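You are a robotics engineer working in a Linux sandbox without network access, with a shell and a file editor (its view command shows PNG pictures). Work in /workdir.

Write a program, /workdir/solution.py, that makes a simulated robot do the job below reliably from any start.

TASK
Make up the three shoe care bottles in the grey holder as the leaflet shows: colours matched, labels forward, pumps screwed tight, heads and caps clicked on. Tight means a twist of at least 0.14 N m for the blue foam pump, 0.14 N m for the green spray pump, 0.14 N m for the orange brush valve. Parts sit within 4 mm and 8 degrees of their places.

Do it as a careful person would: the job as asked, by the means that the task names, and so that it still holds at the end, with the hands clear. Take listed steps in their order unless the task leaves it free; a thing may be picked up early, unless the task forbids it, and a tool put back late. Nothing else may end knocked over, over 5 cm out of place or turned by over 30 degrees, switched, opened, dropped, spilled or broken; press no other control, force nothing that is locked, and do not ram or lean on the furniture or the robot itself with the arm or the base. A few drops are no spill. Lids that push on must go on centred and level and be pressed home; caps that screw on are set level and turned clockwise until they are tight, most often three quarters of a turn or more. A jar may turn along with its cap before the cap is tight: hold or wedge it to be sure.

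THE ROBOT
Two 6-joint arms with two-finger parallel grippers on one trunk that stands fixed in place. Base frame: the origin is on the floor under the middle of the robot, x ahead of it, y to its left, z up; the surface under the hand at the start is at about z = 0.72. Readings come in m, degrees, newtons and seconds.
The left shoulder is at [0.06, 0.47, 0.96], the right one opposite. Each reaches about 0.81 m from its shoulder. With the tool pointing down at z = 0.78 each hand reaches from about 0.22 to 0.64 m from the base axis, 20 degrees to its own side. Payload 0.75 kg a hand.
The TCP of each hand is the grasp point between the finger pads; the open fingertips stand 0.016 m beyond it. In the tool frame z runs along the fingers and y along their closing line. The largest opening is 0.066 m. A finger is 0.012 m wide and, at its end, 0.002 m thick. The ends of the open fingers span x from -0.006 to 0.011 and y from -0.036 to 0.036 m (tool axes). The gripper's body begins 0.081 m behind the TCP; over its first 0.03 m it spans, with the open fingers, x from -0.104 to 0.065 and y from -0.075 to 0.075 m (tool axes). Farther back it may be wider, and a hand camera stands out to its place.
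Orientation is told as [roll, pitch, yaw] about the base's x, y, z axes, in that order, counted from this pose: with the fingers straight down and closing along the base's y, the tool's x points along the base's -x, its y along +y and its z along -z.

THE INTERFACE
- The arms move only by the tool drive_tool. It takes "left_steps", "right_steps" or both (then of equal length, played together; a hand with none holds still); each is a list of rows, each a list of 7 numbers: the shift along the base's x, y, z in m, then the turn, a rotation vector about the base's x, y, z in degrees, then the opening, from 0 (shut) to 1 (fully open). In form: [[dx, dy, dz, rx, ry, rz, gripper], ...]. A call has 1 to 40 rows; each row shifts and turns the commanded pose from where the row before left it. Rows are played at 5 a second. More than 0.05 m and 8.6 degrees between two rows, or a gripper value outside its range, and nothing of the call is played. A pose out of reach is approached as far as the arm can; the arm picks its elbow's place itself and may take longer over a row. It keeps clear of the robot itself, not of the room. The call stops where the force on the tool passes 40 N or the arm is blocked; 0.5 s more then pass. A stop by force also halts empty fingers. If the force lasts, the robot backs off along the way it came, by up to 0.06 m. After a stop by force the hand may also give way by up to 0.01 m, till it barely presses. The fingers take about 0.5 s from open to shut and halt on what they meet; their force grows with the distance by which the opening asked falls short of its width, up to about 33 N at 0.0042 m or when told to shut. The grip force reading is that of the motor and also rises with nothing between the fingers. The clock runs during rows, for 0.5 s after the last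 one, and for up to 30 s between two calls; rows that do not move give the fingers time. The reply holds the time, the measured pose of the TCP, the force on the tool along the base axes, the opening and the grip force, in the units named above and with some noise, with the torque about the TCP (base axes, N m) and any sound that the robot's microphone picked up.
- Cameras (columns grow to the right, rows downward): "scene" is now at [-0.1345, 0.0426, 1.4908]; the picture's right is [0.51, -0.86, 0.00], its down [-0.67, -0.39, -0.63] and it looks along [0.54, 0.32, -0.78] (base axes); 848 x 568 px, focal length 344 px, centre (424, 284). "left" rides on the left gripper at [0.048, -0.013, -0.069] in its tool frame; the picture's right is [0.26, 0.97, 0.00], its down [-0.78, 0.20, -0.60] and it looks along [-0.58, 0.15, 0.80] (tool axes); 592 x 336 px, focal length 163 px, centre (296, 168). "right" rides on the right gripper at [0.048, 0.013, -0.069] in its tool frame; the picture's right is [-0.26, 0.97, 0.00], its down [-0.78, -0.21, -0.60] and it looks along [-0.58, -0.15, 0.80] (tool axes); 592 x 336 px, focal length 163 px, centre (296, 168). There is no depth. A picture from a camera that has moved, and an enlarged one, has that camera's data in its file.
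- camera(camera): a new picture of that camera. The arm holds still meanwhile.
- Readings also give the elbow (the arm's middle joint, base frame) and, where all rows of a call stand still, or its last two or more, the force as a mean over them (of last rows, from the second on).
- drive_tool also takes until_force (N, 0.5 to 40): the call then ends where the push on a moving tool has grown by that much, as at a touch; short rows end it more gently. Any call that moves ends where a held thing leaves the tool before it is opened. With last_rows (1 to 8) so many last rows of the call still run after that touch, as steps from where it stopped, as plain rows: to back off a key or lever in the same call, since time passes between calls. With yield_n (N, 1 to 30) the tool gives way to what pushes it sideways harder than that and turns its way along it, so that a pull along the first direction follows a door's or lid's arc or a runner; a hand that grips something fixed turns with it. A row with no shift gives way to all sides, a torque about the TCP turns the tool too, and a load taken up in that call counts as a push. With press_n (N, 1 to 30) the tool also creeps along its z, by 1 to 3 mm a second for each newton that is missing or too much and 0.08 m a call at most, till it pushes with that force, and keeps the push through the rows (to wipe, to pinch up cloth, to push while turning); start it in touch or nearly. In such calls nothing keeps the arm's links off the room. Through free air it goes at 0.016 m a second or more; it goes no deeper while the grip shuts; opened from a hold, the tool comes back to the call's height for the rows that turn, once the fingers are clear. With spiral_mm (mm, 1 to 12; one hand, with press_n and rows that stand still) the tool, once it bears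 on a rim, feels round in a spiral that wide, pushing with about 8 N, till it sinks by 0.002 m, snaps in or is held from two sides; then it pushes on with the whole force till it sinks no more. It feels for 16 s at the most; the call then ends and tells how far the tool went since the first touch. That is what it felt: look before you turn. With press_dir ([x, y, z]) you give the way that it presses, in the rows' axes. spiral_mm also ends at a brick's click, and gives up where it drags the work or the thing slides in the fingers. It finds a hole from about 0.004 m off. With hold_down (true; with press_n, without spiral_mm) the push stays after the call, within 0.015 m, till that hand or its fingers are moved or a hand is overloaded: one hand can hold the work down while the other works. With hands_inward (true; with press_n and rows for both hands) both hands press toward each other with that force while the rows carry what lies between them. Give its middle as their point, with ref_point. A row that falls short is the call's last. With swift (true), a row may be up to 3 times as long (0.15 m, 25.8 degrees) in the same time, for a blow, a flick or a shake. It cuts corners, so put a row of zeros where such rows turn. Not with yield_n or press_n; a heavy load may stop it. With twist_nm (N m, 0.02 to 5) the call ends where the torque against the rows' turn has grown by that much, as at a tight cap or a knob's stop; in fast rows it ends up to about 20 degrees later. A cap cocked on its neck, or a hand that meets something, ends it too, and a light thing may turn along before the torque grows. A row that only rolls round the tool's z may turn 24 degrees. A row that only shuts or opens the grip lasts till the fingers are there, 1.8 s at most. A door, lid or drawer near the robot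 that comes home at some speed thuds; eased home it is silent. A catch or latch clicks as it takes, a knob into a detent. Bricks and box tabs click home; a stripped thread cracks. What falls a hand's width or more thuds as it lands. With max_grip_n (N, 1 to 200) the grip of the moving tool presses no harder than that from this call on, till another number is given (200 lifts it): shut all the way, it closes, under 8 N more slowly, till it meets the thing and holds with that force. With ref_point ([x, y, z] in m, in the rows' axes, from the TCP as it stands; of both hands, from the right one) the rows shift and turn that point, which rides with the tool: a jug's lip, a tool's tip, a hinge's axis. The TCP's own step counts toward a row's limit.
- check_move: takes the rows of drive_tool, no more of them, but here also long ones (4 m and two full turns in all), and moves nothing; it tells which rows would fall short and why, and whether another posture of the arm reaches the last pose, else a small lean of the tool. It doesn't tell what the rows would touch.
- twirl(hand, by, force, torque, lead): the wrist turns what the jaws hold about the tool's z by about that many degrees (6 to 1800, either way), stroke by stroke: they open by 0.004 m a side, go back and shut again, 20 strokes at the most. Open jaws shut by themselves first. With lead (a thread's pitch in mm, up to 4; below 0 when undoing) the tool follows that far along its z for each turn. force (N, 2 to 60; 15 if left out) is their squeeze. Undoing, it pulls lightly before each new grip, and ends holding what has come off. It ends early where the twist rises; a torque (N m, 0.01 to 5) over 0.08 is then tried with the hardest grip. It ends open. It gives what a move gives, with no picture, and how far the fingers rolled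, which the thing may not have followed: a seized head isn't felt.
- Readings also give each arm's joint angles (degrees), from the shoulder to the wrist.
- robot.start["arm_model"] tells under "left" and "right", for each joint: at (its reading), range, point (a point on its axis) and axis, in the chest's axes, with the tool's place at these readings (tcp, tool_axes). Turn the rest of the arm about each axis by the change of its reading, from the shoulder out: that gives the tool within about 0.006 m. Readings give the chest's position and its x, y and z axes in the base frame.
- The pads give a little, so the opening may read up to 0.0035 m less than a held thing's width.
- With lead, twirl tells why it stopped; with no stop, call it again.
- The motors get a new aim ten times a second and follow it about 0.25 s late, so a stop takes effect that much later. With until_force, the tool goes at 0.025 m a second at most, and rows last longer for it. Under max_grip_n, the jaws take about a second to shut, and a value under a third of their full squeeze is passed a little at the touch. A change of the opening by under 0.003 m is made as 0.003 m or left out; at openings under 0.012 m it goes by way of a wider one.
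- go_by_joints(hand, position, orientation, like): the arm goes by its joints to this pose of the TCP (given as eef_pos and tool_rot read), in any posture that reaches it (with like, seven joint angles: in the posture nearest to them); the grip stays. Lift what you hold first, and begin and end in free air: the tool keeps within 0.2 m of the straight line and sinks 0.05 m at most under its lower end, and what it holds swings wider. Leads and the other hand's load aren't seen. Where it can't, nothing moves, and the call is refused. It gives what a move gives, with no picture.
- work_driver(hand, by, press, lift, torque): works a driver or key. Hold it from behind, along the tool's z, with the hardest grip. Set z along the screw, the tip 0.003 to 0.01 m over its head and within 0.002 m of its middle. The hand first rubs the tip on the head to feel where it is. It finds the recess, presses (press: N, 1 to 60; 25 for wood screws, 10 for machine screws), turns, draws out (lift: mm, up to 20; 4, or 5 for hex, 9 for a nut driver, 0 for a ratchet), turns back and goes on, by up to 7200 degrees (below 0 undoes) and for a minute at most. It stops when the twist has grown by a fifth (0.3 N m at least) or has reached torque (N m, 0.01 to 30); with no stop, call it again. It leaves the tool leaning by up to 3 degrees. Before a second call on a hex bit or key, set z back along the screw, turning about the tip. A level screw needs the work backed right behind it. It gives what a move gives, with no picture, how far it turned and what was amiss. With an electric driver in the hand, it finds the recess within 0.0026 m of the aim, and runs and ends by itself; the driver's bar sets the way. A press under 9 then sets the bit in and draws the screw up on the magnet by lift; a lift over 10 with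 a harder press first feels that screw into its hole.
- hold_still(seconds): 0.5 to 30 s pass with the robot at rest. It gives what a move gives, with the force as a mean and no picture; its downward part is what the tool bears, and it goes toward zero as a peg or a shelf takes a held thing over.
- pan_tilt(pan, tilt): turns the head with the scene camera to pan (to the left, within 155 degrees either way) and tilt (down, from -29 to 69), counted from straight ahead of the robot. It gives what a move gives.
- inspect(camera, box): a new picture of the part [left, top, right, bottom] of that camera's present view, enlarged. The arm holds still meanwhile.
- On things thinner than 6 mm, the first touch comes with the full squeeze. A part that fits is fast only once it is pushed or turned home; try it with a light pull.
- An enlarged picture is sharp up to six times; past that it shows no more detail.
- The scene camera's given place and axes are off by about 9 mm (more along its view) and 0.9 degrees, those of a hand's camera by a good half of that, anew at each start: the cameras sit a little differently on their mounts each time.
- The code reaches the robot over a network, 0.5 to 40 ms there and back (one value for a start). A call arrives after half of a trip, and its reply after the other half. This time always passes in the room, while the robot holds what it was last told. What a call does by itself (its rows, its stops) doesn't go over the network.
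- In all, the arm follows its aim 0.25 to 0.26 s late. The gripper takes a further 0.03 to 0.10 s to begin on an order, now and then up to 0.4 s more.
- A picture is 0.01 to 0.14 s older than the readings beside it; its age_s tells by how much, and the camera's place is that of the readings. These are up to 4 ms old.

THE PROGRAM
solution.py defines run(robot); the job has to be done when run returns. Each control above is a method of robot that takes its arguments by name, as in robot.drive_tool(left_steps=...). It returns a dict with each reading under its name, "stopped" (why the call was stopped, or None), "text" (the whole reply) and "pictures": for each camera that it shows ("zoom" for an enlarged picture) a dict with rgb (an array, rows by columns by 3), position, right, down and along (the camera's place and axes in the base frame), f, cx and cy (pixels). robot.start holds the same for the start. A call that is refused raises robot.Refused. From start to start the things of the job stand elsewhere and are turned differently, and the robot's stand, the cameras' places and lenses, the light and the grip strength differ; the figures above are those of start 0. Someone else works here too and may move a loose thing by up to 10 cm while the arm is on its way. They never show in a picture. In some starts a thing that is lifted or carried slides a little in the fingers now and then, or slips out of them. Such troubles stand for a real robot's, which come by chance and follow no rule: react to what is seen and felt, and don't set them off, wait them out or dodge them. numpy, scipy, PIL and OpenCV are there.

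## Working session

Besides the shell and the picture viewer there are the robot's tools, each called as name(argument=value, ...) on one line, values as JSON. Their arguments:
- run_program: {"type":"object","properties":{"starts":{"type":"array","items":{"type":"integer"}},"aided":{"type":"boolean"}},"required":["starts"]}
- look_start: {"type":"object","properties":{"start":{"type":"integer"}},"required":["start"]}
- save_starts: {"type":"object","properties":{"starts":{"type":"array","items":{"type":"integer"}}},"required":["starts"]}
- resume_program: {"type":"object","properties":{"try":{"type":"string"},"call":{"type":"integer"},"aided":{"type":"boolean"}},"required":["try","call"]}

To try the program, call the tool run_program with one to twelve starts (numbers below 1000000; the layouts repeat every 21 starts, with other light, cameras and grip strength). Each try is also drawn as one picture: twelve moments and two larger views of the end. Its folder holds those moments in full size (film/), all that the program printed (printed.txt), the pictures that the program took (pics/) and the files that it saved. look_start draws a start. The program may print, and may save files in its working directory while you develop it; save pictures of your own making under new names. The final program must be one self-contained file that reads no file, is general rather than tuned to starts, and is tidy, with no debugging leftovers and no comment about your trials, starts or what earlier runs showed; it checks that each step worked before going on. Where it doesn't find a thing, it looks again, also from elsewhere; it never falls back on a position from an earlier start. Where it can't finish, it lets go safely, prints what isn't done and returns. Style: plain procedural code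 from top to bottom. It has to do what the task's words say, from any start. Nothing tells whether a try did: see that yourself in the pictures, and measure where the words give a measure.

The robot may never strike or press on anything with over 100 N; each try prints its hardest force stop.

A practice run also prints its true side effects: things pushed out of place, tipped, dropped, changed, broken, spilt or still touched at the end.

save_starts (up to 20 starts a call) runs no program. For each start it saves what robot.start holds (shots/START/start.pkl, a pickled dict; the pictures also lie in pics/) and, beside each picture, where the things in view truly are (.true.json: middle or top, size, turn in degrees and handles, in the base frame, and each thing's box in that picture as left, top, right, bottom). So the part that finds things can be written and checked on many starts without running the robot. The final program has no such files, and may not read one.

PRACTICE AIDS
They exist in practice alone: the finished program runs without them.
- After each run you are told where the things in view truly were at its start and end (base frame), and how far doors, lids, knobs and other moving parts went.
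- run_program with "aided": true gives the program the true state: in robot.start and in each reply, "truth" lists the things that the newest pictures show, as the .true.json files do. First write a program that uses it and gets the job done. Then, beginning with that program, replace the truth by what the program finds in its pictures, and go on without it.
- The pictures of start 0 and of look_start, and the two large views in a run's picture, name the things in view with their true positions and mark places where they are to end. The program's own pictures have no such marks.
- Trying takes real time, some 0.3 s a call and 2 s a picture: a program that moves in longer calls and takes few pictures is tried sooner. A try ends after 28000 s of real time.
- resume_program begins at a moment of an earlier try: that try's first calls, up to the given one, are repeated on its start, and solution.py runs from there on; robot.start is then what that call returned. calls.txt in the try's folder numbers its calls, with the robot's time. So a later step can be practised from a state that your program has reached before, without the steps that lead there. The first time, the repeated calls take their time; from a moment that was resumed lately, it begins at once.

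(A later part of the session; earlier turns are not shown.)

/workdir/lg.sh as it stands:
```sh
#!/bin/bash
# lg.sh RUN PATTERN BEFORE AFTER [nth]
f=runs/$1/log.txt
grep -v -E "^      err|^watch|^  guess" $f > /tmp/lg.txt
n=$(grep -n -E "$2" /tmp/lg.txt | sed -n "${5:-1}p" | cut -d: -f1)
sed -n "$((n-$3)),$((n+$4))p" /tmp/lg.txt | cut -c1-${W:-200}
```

```bash
cd /workdir && ./lg.sh 025_start2 "^PLAN" 0 32 | cut -c1-210; grep -h "in hand" runs/025_start*/log.txt | awk '{print}' | sed 's/in hand //' | awk -F'[][]' '{split($2,a," "); m=0; for(i=1;i<=6;i++){v=a[i]<0?-a[i]:a[i]; if(v>m)m=v}; if(m>3) print}' | head -30
```

```text
PLAN blue pump left cost 4.7 relay pinch w 4.4 lean 39 47 t 83.6
  #35  100.1 l 30 [511.3 220.3 836.1] w18.8 g 0.0 F [-1.1 0.7 0.3] T [0.02 -0.03 0.02]  
  #36  106.8 r 29 [235.9 35.5 917.7] w66.1 g 0.0 F [-0.5 0.7 -0.3] T [-0.01 -0.02 0.01]  
FIT 9 r[-0.1 0.6 0.2 0.2 -0.1 -0.1]  Ho:69/73 R:135/136 bB:44/61 gB:62/76 oB:62/62 bP:17/17 gP:59/60 oP:31/31 bH:15/23 gH:35/35 oH:9/12 gC:25/25 oC:34/34
FIT 10 l[-0.1 -0.2 0.9 0 0.1 0.2]  Ho:177/214 bP:32/42 oP:84/98
room 7.7 8.3 opening 18.9
  #39  109.8 l 10 [515 187.5 799.3] w18.8 g 0.0 F [0 0.1 0.3] T [0.02 0.03 0]  
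FIT 11 l[0.3 0 -0.6 -0 0 -0]  Ho:165/198 bP:34/57 oP:7/9
  refit blue pump 11 0.60 [0 0 0 0 0 0] 31 0.93 [-2.1 -4.7 -0.4 -5.2 8.5 -3.1]
room 7.7 2.4 opening 18.9
  #41  111.4 l  4 [523.6 184.1 788.5] w18.8 g 0.0 F [0.8 -0.4 0.4] T [0.02 0.01 -0.02]  
  #42  112.7 l  4 [521.9 183.6 788.9] w18.8 g 0.0 F [1 -0.1 -0.4] T [0.01 0.01 -0.02]  
  #43  114.1 l  4 [522.3 183.2 789.3] w18.8 g 0.2 F [0.2 0.2 -0.5] T [0.01 0.02 -0.01]  
  #44  116.0 l  7 [521.2 172.6 776.3] w19.0 g 0.0 F [-0.8 0 -1.1] T [-0.01 0 0.03]  
  #45  117.3 l  4 [523.6 172.2 778.2] w18.8 g 0.1 F [0.3 -0.9 0.3] T [0.04 0.02 0]  
  #46  118.7 l  4 [523.3 172.2 778.1] w18.8 g 0.0 F [2 -0.2 -0.6] T [0.04 -0.01 -0.02]  
  #47  120.0 l  4 [522.7 173 775.5] w18.8 g 0.0 F [1.8 -0.6 -0.3] T [-0.03 0.05 -0.04]  
at grip [-0 -0.2 -1.6 0.7 -0.5 -0.4]
  #48  121.6 l  4 [522.9 172.6 775.8] w0.6 g 30.1 F [1.4 -0.3 -0.2] T [0 0.02 0.03] {'max_grip_n': 200} 
  #49  124.3 l 11 [515.1 212.9 824.8] w0.3 g 29.7 F [0.3 -0.4 -1.8] T [0.03 -0.04 0]  
FIT 12 l[-0.6 0.5 -0.3 -0.2 -0 0.1] r[-0.3 -0.3 -0.3 0 -0.1 0] s[0.1 0 0 -0 0 -0] Ho:492/546 R:2/2 bB:22/22 gB:122/130 oB:104/104 bP:475/479 oP:259/285 bP[7.3 0.6 0.2 1.8 -9.6 9.7] oP[0 0.1 -0.8 0.5 -
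in hand [-5 -0.9 -3.8 0.8 -13.5 -0.7] 0.9916492693110647 479.0
TRUTH lifted bP[-0 0.5 -0.8] true[9 54 82] yaw147.0 tilt124 mine tilt123.1
  #54  131.4 r 29 [277.8 -508.7 1033.5] w66.1 g 0.1 F [0 -0.3 0.9] T [-0.01 0.03 0.01]  
  #55  139.2 l 57 [242 273.3 837.6] w0.3 g 30.3 F [0.4 -1.3 0.5] T [0.01 -0.02 0.06]   left hand out of reach, approached as far as the arm can: row 35 (row 35: the arm would meet the robot's body; sh
  #56  140.0 l 16 [242 273.8 837.4] w0.3 g 29.8 F [0.8 -0.2 0.2] T [0.03 -0.02 0]   left hand out of reach, approached as far as the arm can: row 1 (row 1: the arm would meet the robot's body; short b
  #57  140.8 l 16 [241.8 274 837.5] w0.3 g 30.4 F [0.4 -1.3 0.6] T [0.01 0 0.02]   left hand out of reach, approached as far as the arm can: row 1 (row 1: the arm would meet the robot's body; short by
TROUBLE the arm fell short
TROUBLE there is no place for the blue pump
TROUBLE there is no place for the blue pump
TROUBLE there is no place for the blue pump
TROUBLE there is no place for the blue pump
TROUBLE there is no place for the blue pump
[-2 -3.5 -1 1.5 -2.8 2] 0.9951219512195122 205.0
[-5 -0.9 -3.8 0.8 -13.5 -0.7] 0.9916492693110647 479.0
[0.7 4.1 -0.1 -2.8 -2.2 -2.2] 0.9726775956284153 183.0
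[1.5 -4 -0.2 7.9 0.8 -1.7] 0.5283018867924528 53.0
[-1.6 0.9 4.3 0.2 -0.1 0.9] 0.8070739549839229 311.0
[-0 -1.9 0.1 5.5 -0.2 3.1] 0.7241379310344828 29.0
[1.8 0 1.9 -0 3.2 -0.1] 0.8448275862068966 290.0
[3.4 -0 2.6 0.1 -0.4 0.2] 1.0 29.0
```

```bash
cd /workdir && wc -l src/* && cat src/a_base.py src/d_arms.py
```

```text
   105 src/a_base.py
   109 src/b_shapes.py
   286 src/c_vision.py
   249 src/d_arms.py
   320 src/e_look.py
   507 src/f_plan.py
   166 src/g_move.py
   343 src/h_handle.py
   108 src/i_job.py
  2193 total
"""Makes up the three shoe care bottles in the grey holder, in the leaflet's order."""
import itertools

import cv2
import numpy as np
from scipy.spatial import ConvexHull
from scipy.spatial.transform import Rotation

MM = 0.001
DEG = np.pi / 180
UP = np.array([0.0, 0.0, 1.0])
TABLE_Z = 0.72
COLOURS = ("blue", "green", "orange")
KINDS = ("bottle", "pump", "head", "cap")


class Record:
    """A plain set of named fields."""

    def __init__(self, **fields):
        vars(self).update(fields)


class Trouble(Exception):
    """A step did not work."""


# ---------------------------------------------------------------- poses

def unit(v):
    return v / np.maximum(np.linalg.norm(v, axis=-1, keepdims=True), 1e-12)


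def turn(vector):
    """Rotation matrix of a rotation vector."""
    return cv2.Rodrigues(np.asarray(vector, float))[0]


def turn_vector(matrix):
    return Rotation.from_matrix(matrix).as_rotvec()


def about(axis, angles):
    """Rotation matrices about the x (0), y (1) or z (2) axis."""
    angles = np.asarray(angles, float)
    i, j = (axis + 1) % 3, (axis + 2) % 3
    matrix = np.zeros(angles.shape + (3, 3))
    matrix[..., axis, axis] = 1
    matrix[..., i, i] = matrix[..., j, j] = np.cos(angles)
    matrix[..., j, i] = np.sin(angles)
    matrix[..., i, j] = -np.sin(angles)
    return matrix


def frame(position=(0, 0, 0), axes=np.eye(3)):
    """A pose, or a stack of poses, as 4 x 4 matrices."""
    position, axes = np.asarray(position, float), np.asarray(axes, float)
    pose = np.zeros(np.broadcast_shapes(position.shape[:-1], axes.shape[:-2]) + (4, 4))
    pose[..., :3, :3], pose[..., :3, 3], pose[..., 3, 3] = axes, position, 1
    return pose


def inverse(pose):
    axes = np.swapaxes(pose[..., :3, :3], -1, -2)
    return frame(-(axes @ pose[..., :3, 3:])[..., 0], axes)


def carry(pose, points):
    """Points given in a pose's own axes, in the axes in which the pose is given."""
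    points = np.asarray(points, float)
    if points.ndim == 1:
        return pose[..., :3, :3] @ points + pose[..., :3, 3]
    return points @ np.swapaxes(pose[..., :3, :3], -1, -2) + pose[..., None, :3, 3]


def motion(twist, pivot):
    """The motion that turns about the pivot by twist[3:] and shifts it by twist[:3]."""
    axes = turn(twist[3:])
    return frame(pivot + twist[:3] - axes @ pivot, axes)


def twist_between(start, end):
    return np.r_[end[:3, 3] - start[:3, 3], turn_vector(end[:3, :3] @ start[:3, :3].T)]


def shifted(pose, shift):
    return frame(pose[..., :3, 3] + shift, pose[..., :3, :3])


def angle_between(a, b):
    return np.arccos(np.clip(np.sum(unit(a) * unit(b), axis=-1), -1, 1))


def swing(a, b):
    """The least rotation that takes direction a to direction b."""
    return turn(unit(np.cross(a, b) + [1e-9, 0, 0]) * angle_between(a, b))


def heading(direction):
    return np.arctan2(direction[..., 1], direction[..., 0])


def wrap(angle):
    return (angle + np.pi) % (2 * np.pi) - np.pi



# ---------------------------------------------------------------- the arms
# Joint angles are waist, shoulder, elbow, forearm roll, wrist pitch and wrist roll. "Read" poses
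# are those that the motors report; "true" ones have the calibration applied.

UPPER_ARM, FOREARM, HAND_LENGTH, ELBOW_BEND = np.hypot(0.3, 0.06), 0.3, 0.2, np.arctan2(0.06, 0.3)
WRIST_TO_TOOL = np.array([[0, 0, 1.0], [0, 1, 0], [-1, 0, 0]])
JOINT_LOW = np.array([-110, -90, 36, -160, 14, -165]) * DEG
JOINT_HIGH = np.array([110, 66, 165, 160, 120, 165]) * DEG
STIFFNESS = np.array([43, 265, 227, 10, 37, 10.0])
SAG = np.array([0, 0.15, 0.2, 0.3, 0, 0]) * DEG
FRICTION = np.array([0.2, 0.15, 0.2, 0.13, 0.08, 0.25]) * DEG
LOAD_FRICTION = np.array([0, 0.09, 0.085, 0, 0, 0]) * DEG
JERK = np.array([0.05, 0.08, 0.09, 0.13, 0.24, 0.12]) * DEG
FULL_OPENING = 0.066
FELL_SHORT = "the arm fell short"

# The calibration: joint zeros, joint flex per N m, the arm's base, the camera's mount, a local rest.
ZEROS, FLEX, BASE, MOUNT, LOCAL = (slice(k, k + 6) for k in range(0, 30, 6))
CALIBRATION_SIGMA = np.r_[np.full(6, 2.0 * DEG), np.array([0, 0.15, 0.6, 0.6, 0.8, 0]) * DEG,
                          np.array([14, 14, 3]) * MM, np.array([0.15, 0.15, 1.2]) * DEG,
                          np.full(3, 6 * MM), np.full(3, 0.45 * DEG), np.full(3, 1.0 * MM), np.full(3, 0.25 * DEG)]


def read_tool(reply, name):
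    roll, pitch, yaw = np.array(reply[name + "_tool_rot"]) * DEG
    return frame(reply[name + "_eef_pos"], about(2, yaw) @ about(1, pitch) @ about(0, roll) @ np.diag([-1.0, 1, -1]))


def make_arm(start, name, side):
    lens = lens_of(start["pictures"][name])
    arm = Record(name=name, side=side, shoulder=np.array([0.06, 0.47 * side, 0.96]), lens=lens,
                 mount=inverse(read_tool(start, name)) @ lens.pose, looked_from=np.zeros(6),
                 state=np.zeros(30), spread=np.diag(CALIBRATION_SIGMA ** 2 + 1e-14),
                 friction=np.ones(6), servo_spread=np.tile(np.diag([(0.4 * DEG) ** 2, 0.3 ** 2]), (6, 1, 1)),
                 opening=FULL_OPENING, load=None, in_hand=None, grip_width=0.0)
    arm.aim = dead_band(arm, joints_for(arm, read_tool(start, name)))[0]
    return arm


def other_arm(cell, arm):
    return cell.arms[arm is cell.arms[0]]


def links(arm, q):
    """The tool's read pose, with each joint's place and axis, at joint angles q."""
    waist = about(2, q[..., 0])
    elbow = arm.shoulder + (waist @ about(1, q[..., 1] + ELBOW_BEND))[..., 2] * UPPER_ARM
    forearm = waist @ about(1, q[..., 1] + q[..., 2] - np.pi / 2)
    wrist = elbow + forearm[..., 0] * FOREARM
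    rolled = forearm @ about(0, q[..., 3])
    hand = rolled @ about(1, q[..., 4])
    shoulder = arm.shoulder + 0 * elbow
    return Record(tool=frame(wrist + hand[..., 0] * HAND_LENGTH, hand @ about(0, q[..., 5]) @ WRIST_TO_TOOL),
                  places=np.stack([shoulder, shoulder, elbow, wrist, wrist, wrist], -2),
                  axes=np.stack([waist[..., 2], waist[..., 1], waist[..., 1], forearm[..., 0], rolled[..., 1], hand[..., 0]], -2))


def joints_for(arm, tool):
    """The joint angles that give a read pose; the elbow is straight where that is out of reach."""
    wrist = tool[..., :3, 3] - tool[..., :3, 2] * HAND_LENGTH - arm.shoulder
    cosine = (np.sum(wrist ** 2, -1) - UPPER_ARM ** 2 - FOREARM ** 2) / (2 * UPPER_ARM * FOREARM)
    bend = np.arccos(np.clip(cosine, -1, 1))
    lean = (np.arctan2(np.hypot(wrist[..., 0], wrist[..., 1]), wrist[..., 2])
            - np.arctan2(FOREARM * np.sin(bend), UPPER_ARM + FOREARM * np.cos(bend)))
    forearm = about(2, heading(wrist)) @ about(1, lean + bend - np.pi / 2)
    rest = np.swapaxes(forearm, -1, -2) @ tool[..., :3, :3] @ WRIST_TO_TOOL.T
    return np.stack([heading(wrist), lean - ELBOW_BEND, bend + ELBOW_BEND,
                     np.arctan2(rest[..., 1, 0], -rest[..., 2, 0]), np.arccos(np.clip(rest[..., 0, 0], -1, 1)),
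                     np.arctan2(rest[..., 0, 1], rest[..., 0, 2])], -1)


def joint_room(q):
    return np.minimum(q - JOINT_LOW, JOINT_HIGH - q).min(-1)


def joint_loads(chain, point, force):
    """The torques on the joints from a force at a point of the hand."""
    return np.sum(np.cross(point[..., None, :] - chain.places, np.asarray(force)[..., None, :]) * chain.axes, -1)


def weight_loads(arm, q):
    chain = links(arm, q)
    shoulder, elbow, wrist = (chain.places[..., k, :] for k in (0, 2, 3))
    loads = joint_loads(chain, carry(chain.tool, (-0.012, 0, -0.115)), -7.4 * UP)
    loads += joint_loads(chain, (elbow + wrist) / 2, -7.4 * UP) * (np.arange(6) < 3)
    loads += joint_loads(chain, (shoulder + elbow) / 2, -7.8 * UP) * (np.arange(6) < 2)
    if arm.load is not None and arm.load.kind == "bottle":
        loads += joint_loads(chain, chain.tool[..., :3, 3], -1.2 * UP)
    return loads


def true_tool(arm, q, state=None):
    state = arm.state if state is None else state
    tool = links(arm, q + state[ZEROS] + state[FLEX] * weight_loads(arm, q)).tool
    tool = motion(state[BASE], np.array([0.45, 0, TABLE_Z])) @ tool
    return frame(tool[..., :3, 3] + state[LOCAL][:3], turn(state[LOCAL][3:]) @ tool[..., :3, :3])


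def true_mount(arm, state=None):
    return motion((arm.state if state is None else state)[MOUNT], arm.mount[:3, 3]) @ arm.mount


def joints_to_reach(arm, tool):
    """The joint readings at which the tool truly has these poses."""
    tool = frame(tool[..., :3, 3] - arm.state[LOCAL][:3], turn(-arm.state[LOCAL][3:]) @ tool[..., :3, :3])
    q = joints_for(arm, inverse(motion(arm.state[BASE], np.array([0.45, 0, TABLE_Z]))) @ tool) - arm.state[ZEROS]
    return q - arm.state[FLEX] * weight_loads(arm, q - arm.state[FLEX] * weight_loads(arm, q))


def tool_pose(position, towards=0.0, lean=0.0, roll=0.0):
    """The tool pointing down, leant out towards a heading and rolled about its own axis."""
    return frame(position, about(2, towards) @ about(1, -np.asarray(lean)) @ np.diag([-1.0, 1, -1]) @ about(2, roll))


def take_readings(cell, reply):
    for arm in cell.arms:
        arm.q = joints_for(arm, read_tool(reply, arm.name))
        arm.width = reply[arm.name + "_width"]
        arm.force, arm.torque = np.array(reply[arm.name + "_ft_force"]), np.array(reply[arm.name + "_wrist_torque"])
        place_hand(arm)
    cell.reply = reply
    cell.snapped |= "snap" in str(reply.get("heard"))


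def place_hand(arm):
    arm.tool = true_tool(arm, arm.q)
    if arm.load is not None:
        arm.load.pose = arm.tool @ arm.in_hand


def dead_band(arm, q):
    """The aim that would hold the joints at q without friction, and how far friction lets it stray."""
    loads = weight_loads(arm, q)
    return q - SAG * loads, arm.friction * (FRICTION + LOAD_FRICTION * np.abs(loads))


def play(cell, arm, aims, openings=None, **options):
    """Sends joint aims to the arm as rows. Returns why it was stopped, if it was."""
    poses = links(arm, np.vstack([arm.aim, aims])).tool
    openings = np.broadcast_to(arm.opening if openings is None else openings, len(aims))
    rows, reached = [], []
    for start, end, aim, opening in zip(poses, poses[1:], aims, openings):
        twist = twist_between(start, end)
        count = int(max(np.linalg.norm(twist[:3]) / 0.048, np.linalg.norm(twist[3:]) / (8.4 * DEG))) + 1
        rows += [[*map(float, np.r_[twist[:3], twist[3:] / DEG] / count), float(np.clip(opening / FULL_OPENING, 0, 1))]] * count
        reached += [aim] * count
    arm.aim, arm.opening = aims[-1], openings[-1]
    for first in range(0, len(rows), 40):
        take_readings(cell, cell.robot.drive_tool(**{arm.name + "_steps": rows[first:first + 40]}, **options))
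        trace(cell, arm, "play", len(rows), options)  #DBG
        astray = np.abs(arm.q - reached[first:first + 40][-1])[:3].max() > 9 * DEG
        stopped = cell.reply["stopped"] or (FELL_SHORT if astray else None)
        if stopped:
            lose_aim(arm)
        check_loads(cell)
        if stopped:
            return stopped
    return None


def check_loads(cell):
    for arm in cell.arms:
        if arm.load is not None and arm.width < 0.3 * arm.grip_width:
            part, arm.load = arm.load, None
            part.pose, part.upset = None, True
            raise Trouble(f"the {part.name} slipped out of the fingers")


def lose_aim(arm):
    """After a stop the aim is only known to be near the arm."""
    arm.aim = dead_band(arm, arm.q)[0]
    arm.servo_spread[:, 0, 0] += (1.0 * DEG) ** 2


def led_aims(arm, path):
    """Aims that take the joints along a path, leading each by its friction; and the last lead."""
    behind, ways = arm.q, []
    for q in path:
        behind = np.clip(behind, q - 0.03 * DEG, q + 0.03 * DEG)
        ways.append((q - behind) / (0.03 * DEG))
    middle, band = dead_band(arm, path)
    return middle + band * ways, (band * ways)[-1]


def follow(cell, arm, path, free=True, **options):
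    """Takes the joints along a path, and in free air learns their friction from where they stop.

    The aim then goes to the middle of the friction's band, where the joints do not creep.
    """
    start, path = arm.q, np.atleast_2d(path)
    aims, lead = led_aims(arm, path)
    stopped = play(cell, arm, np.vstack([aims, aims[-1], aims[-1], aims[-1] - lead]), **options)
    log('      err', ((arm.q - path[-1]) / DEG).round(2), 'way', np.sign(lead), tw(twist_between(links(arm, path[-1]).tool, links(arm, arm.q).tool))[:3], arm.friction)  #DBG
    if free and not stopped:
        driven, moved = np.abs(lead) > 0.99 * dead_band(arm, path[-1])[1], np.abs(arm.q - start)
        overshoot = np.where(driven | (moved > 0.1 * DEG), arm.q - path[-1], 0)
        overshoot -= 2 * JERK * np.sign(lead) * driven * (moved < 0.25 * np.abs(path[-1] - start))
        arm.servo_spread[:, 0, 0] += (0.6 * JERK + 0.003 * moved.max()) ** 2
        arm.servo_spread[:, 1, 1] += (0.005 + 0.05 * moved.max()) ** 2
        rates = np.c_[np.ones(6), lead / arm.friction]
        shared = np.einsum("jab,jb->ja", arm.servo_spread, rates)
        gain = shared / (np.sum(shared * rates, 1) + JERK ** 2)[:, None] * (overshoot != 0)[:, None]
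        arm.aim = arm.aim + gain[:, 0] * overshoot
        arm.friction = np.clip(arm.friction - gain[:, 1] * overshoot, 0.5, 1.8)
        arm.servo_spread -= gain[:, :, None] * shared[:, None]
    return stopped


def eased(count):
    """Fractions of a way that start and end slowly."""
    rate = np.minimum(np.minimum(np.arange(1, count + 1), 0.8 * np.arange(count, 0, -1) - 0.4), 3)
    return np.cumsum(rate) / rate.sum()


def line(start, end, step=0.01):
    """Poses along the straight way between two poses, about a step apart."""
    twist = twist_between(start, end)
    count = int(max(np.linalg.norm(twist[:3]) / step, np.linalg.norm(twist[3:]) / (5 * DEG))) + 2
    return np.array([motion(twist * part, start[:3, 3]) @ start for part in eased(count)])


def settle(cell, arm, goal, point, within, tries=8, free=True):
    """Corrects the tool till a point that rides with it is where the goal puts it, sideways above all.

    Each joint moves in small jerks, so a correction uses only those that it needs.
    """
    weights = np.array([1, 1, 0.35, 0.02, 0.02, 0.02])
    for _ in range(tries):
        chain, place = links(arm, arm.q), carry(arm.tool, point)
        miss = np.r_[carry(goal, point) - place, twist_between(arm.tool, goal)[3:]] * weights
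        if np.linalg.norm(miss) < within:
            return True
        rates = (np.c_[np.cross(chain.axes, carry(chain.tool, point) - chain.places), chain.axes] * weights).T
        options = []
        for used in list(itertools.product((0, 1), repeat=6))[1:]:
            step = np.linalg.solve((rates * used).T @ (rates * used) + 1e-4 * np.eye(6), (rates * used).T @ miss)
            options.append((np.sum((miss - rates @ step) ** 2) + 0.5 * np.sum((rates * JERK * used) ** 2) + 2e-3 * step @ step, step))
        follow(cell, arm, arm.q + min(options, key=lambda option: option[0])[1], free)
    return False


def move_straight(cell, arm, goal, step=0.01, **options):
    return follow(cell, arm, joints_to_reach(arm, line(arm.tool, goal, step)), **options)


def set_opening(cell, arm, opening, **options):
    play(cell, arm, np.tile(arm.aim, (4, 1)), opening, **options)
```

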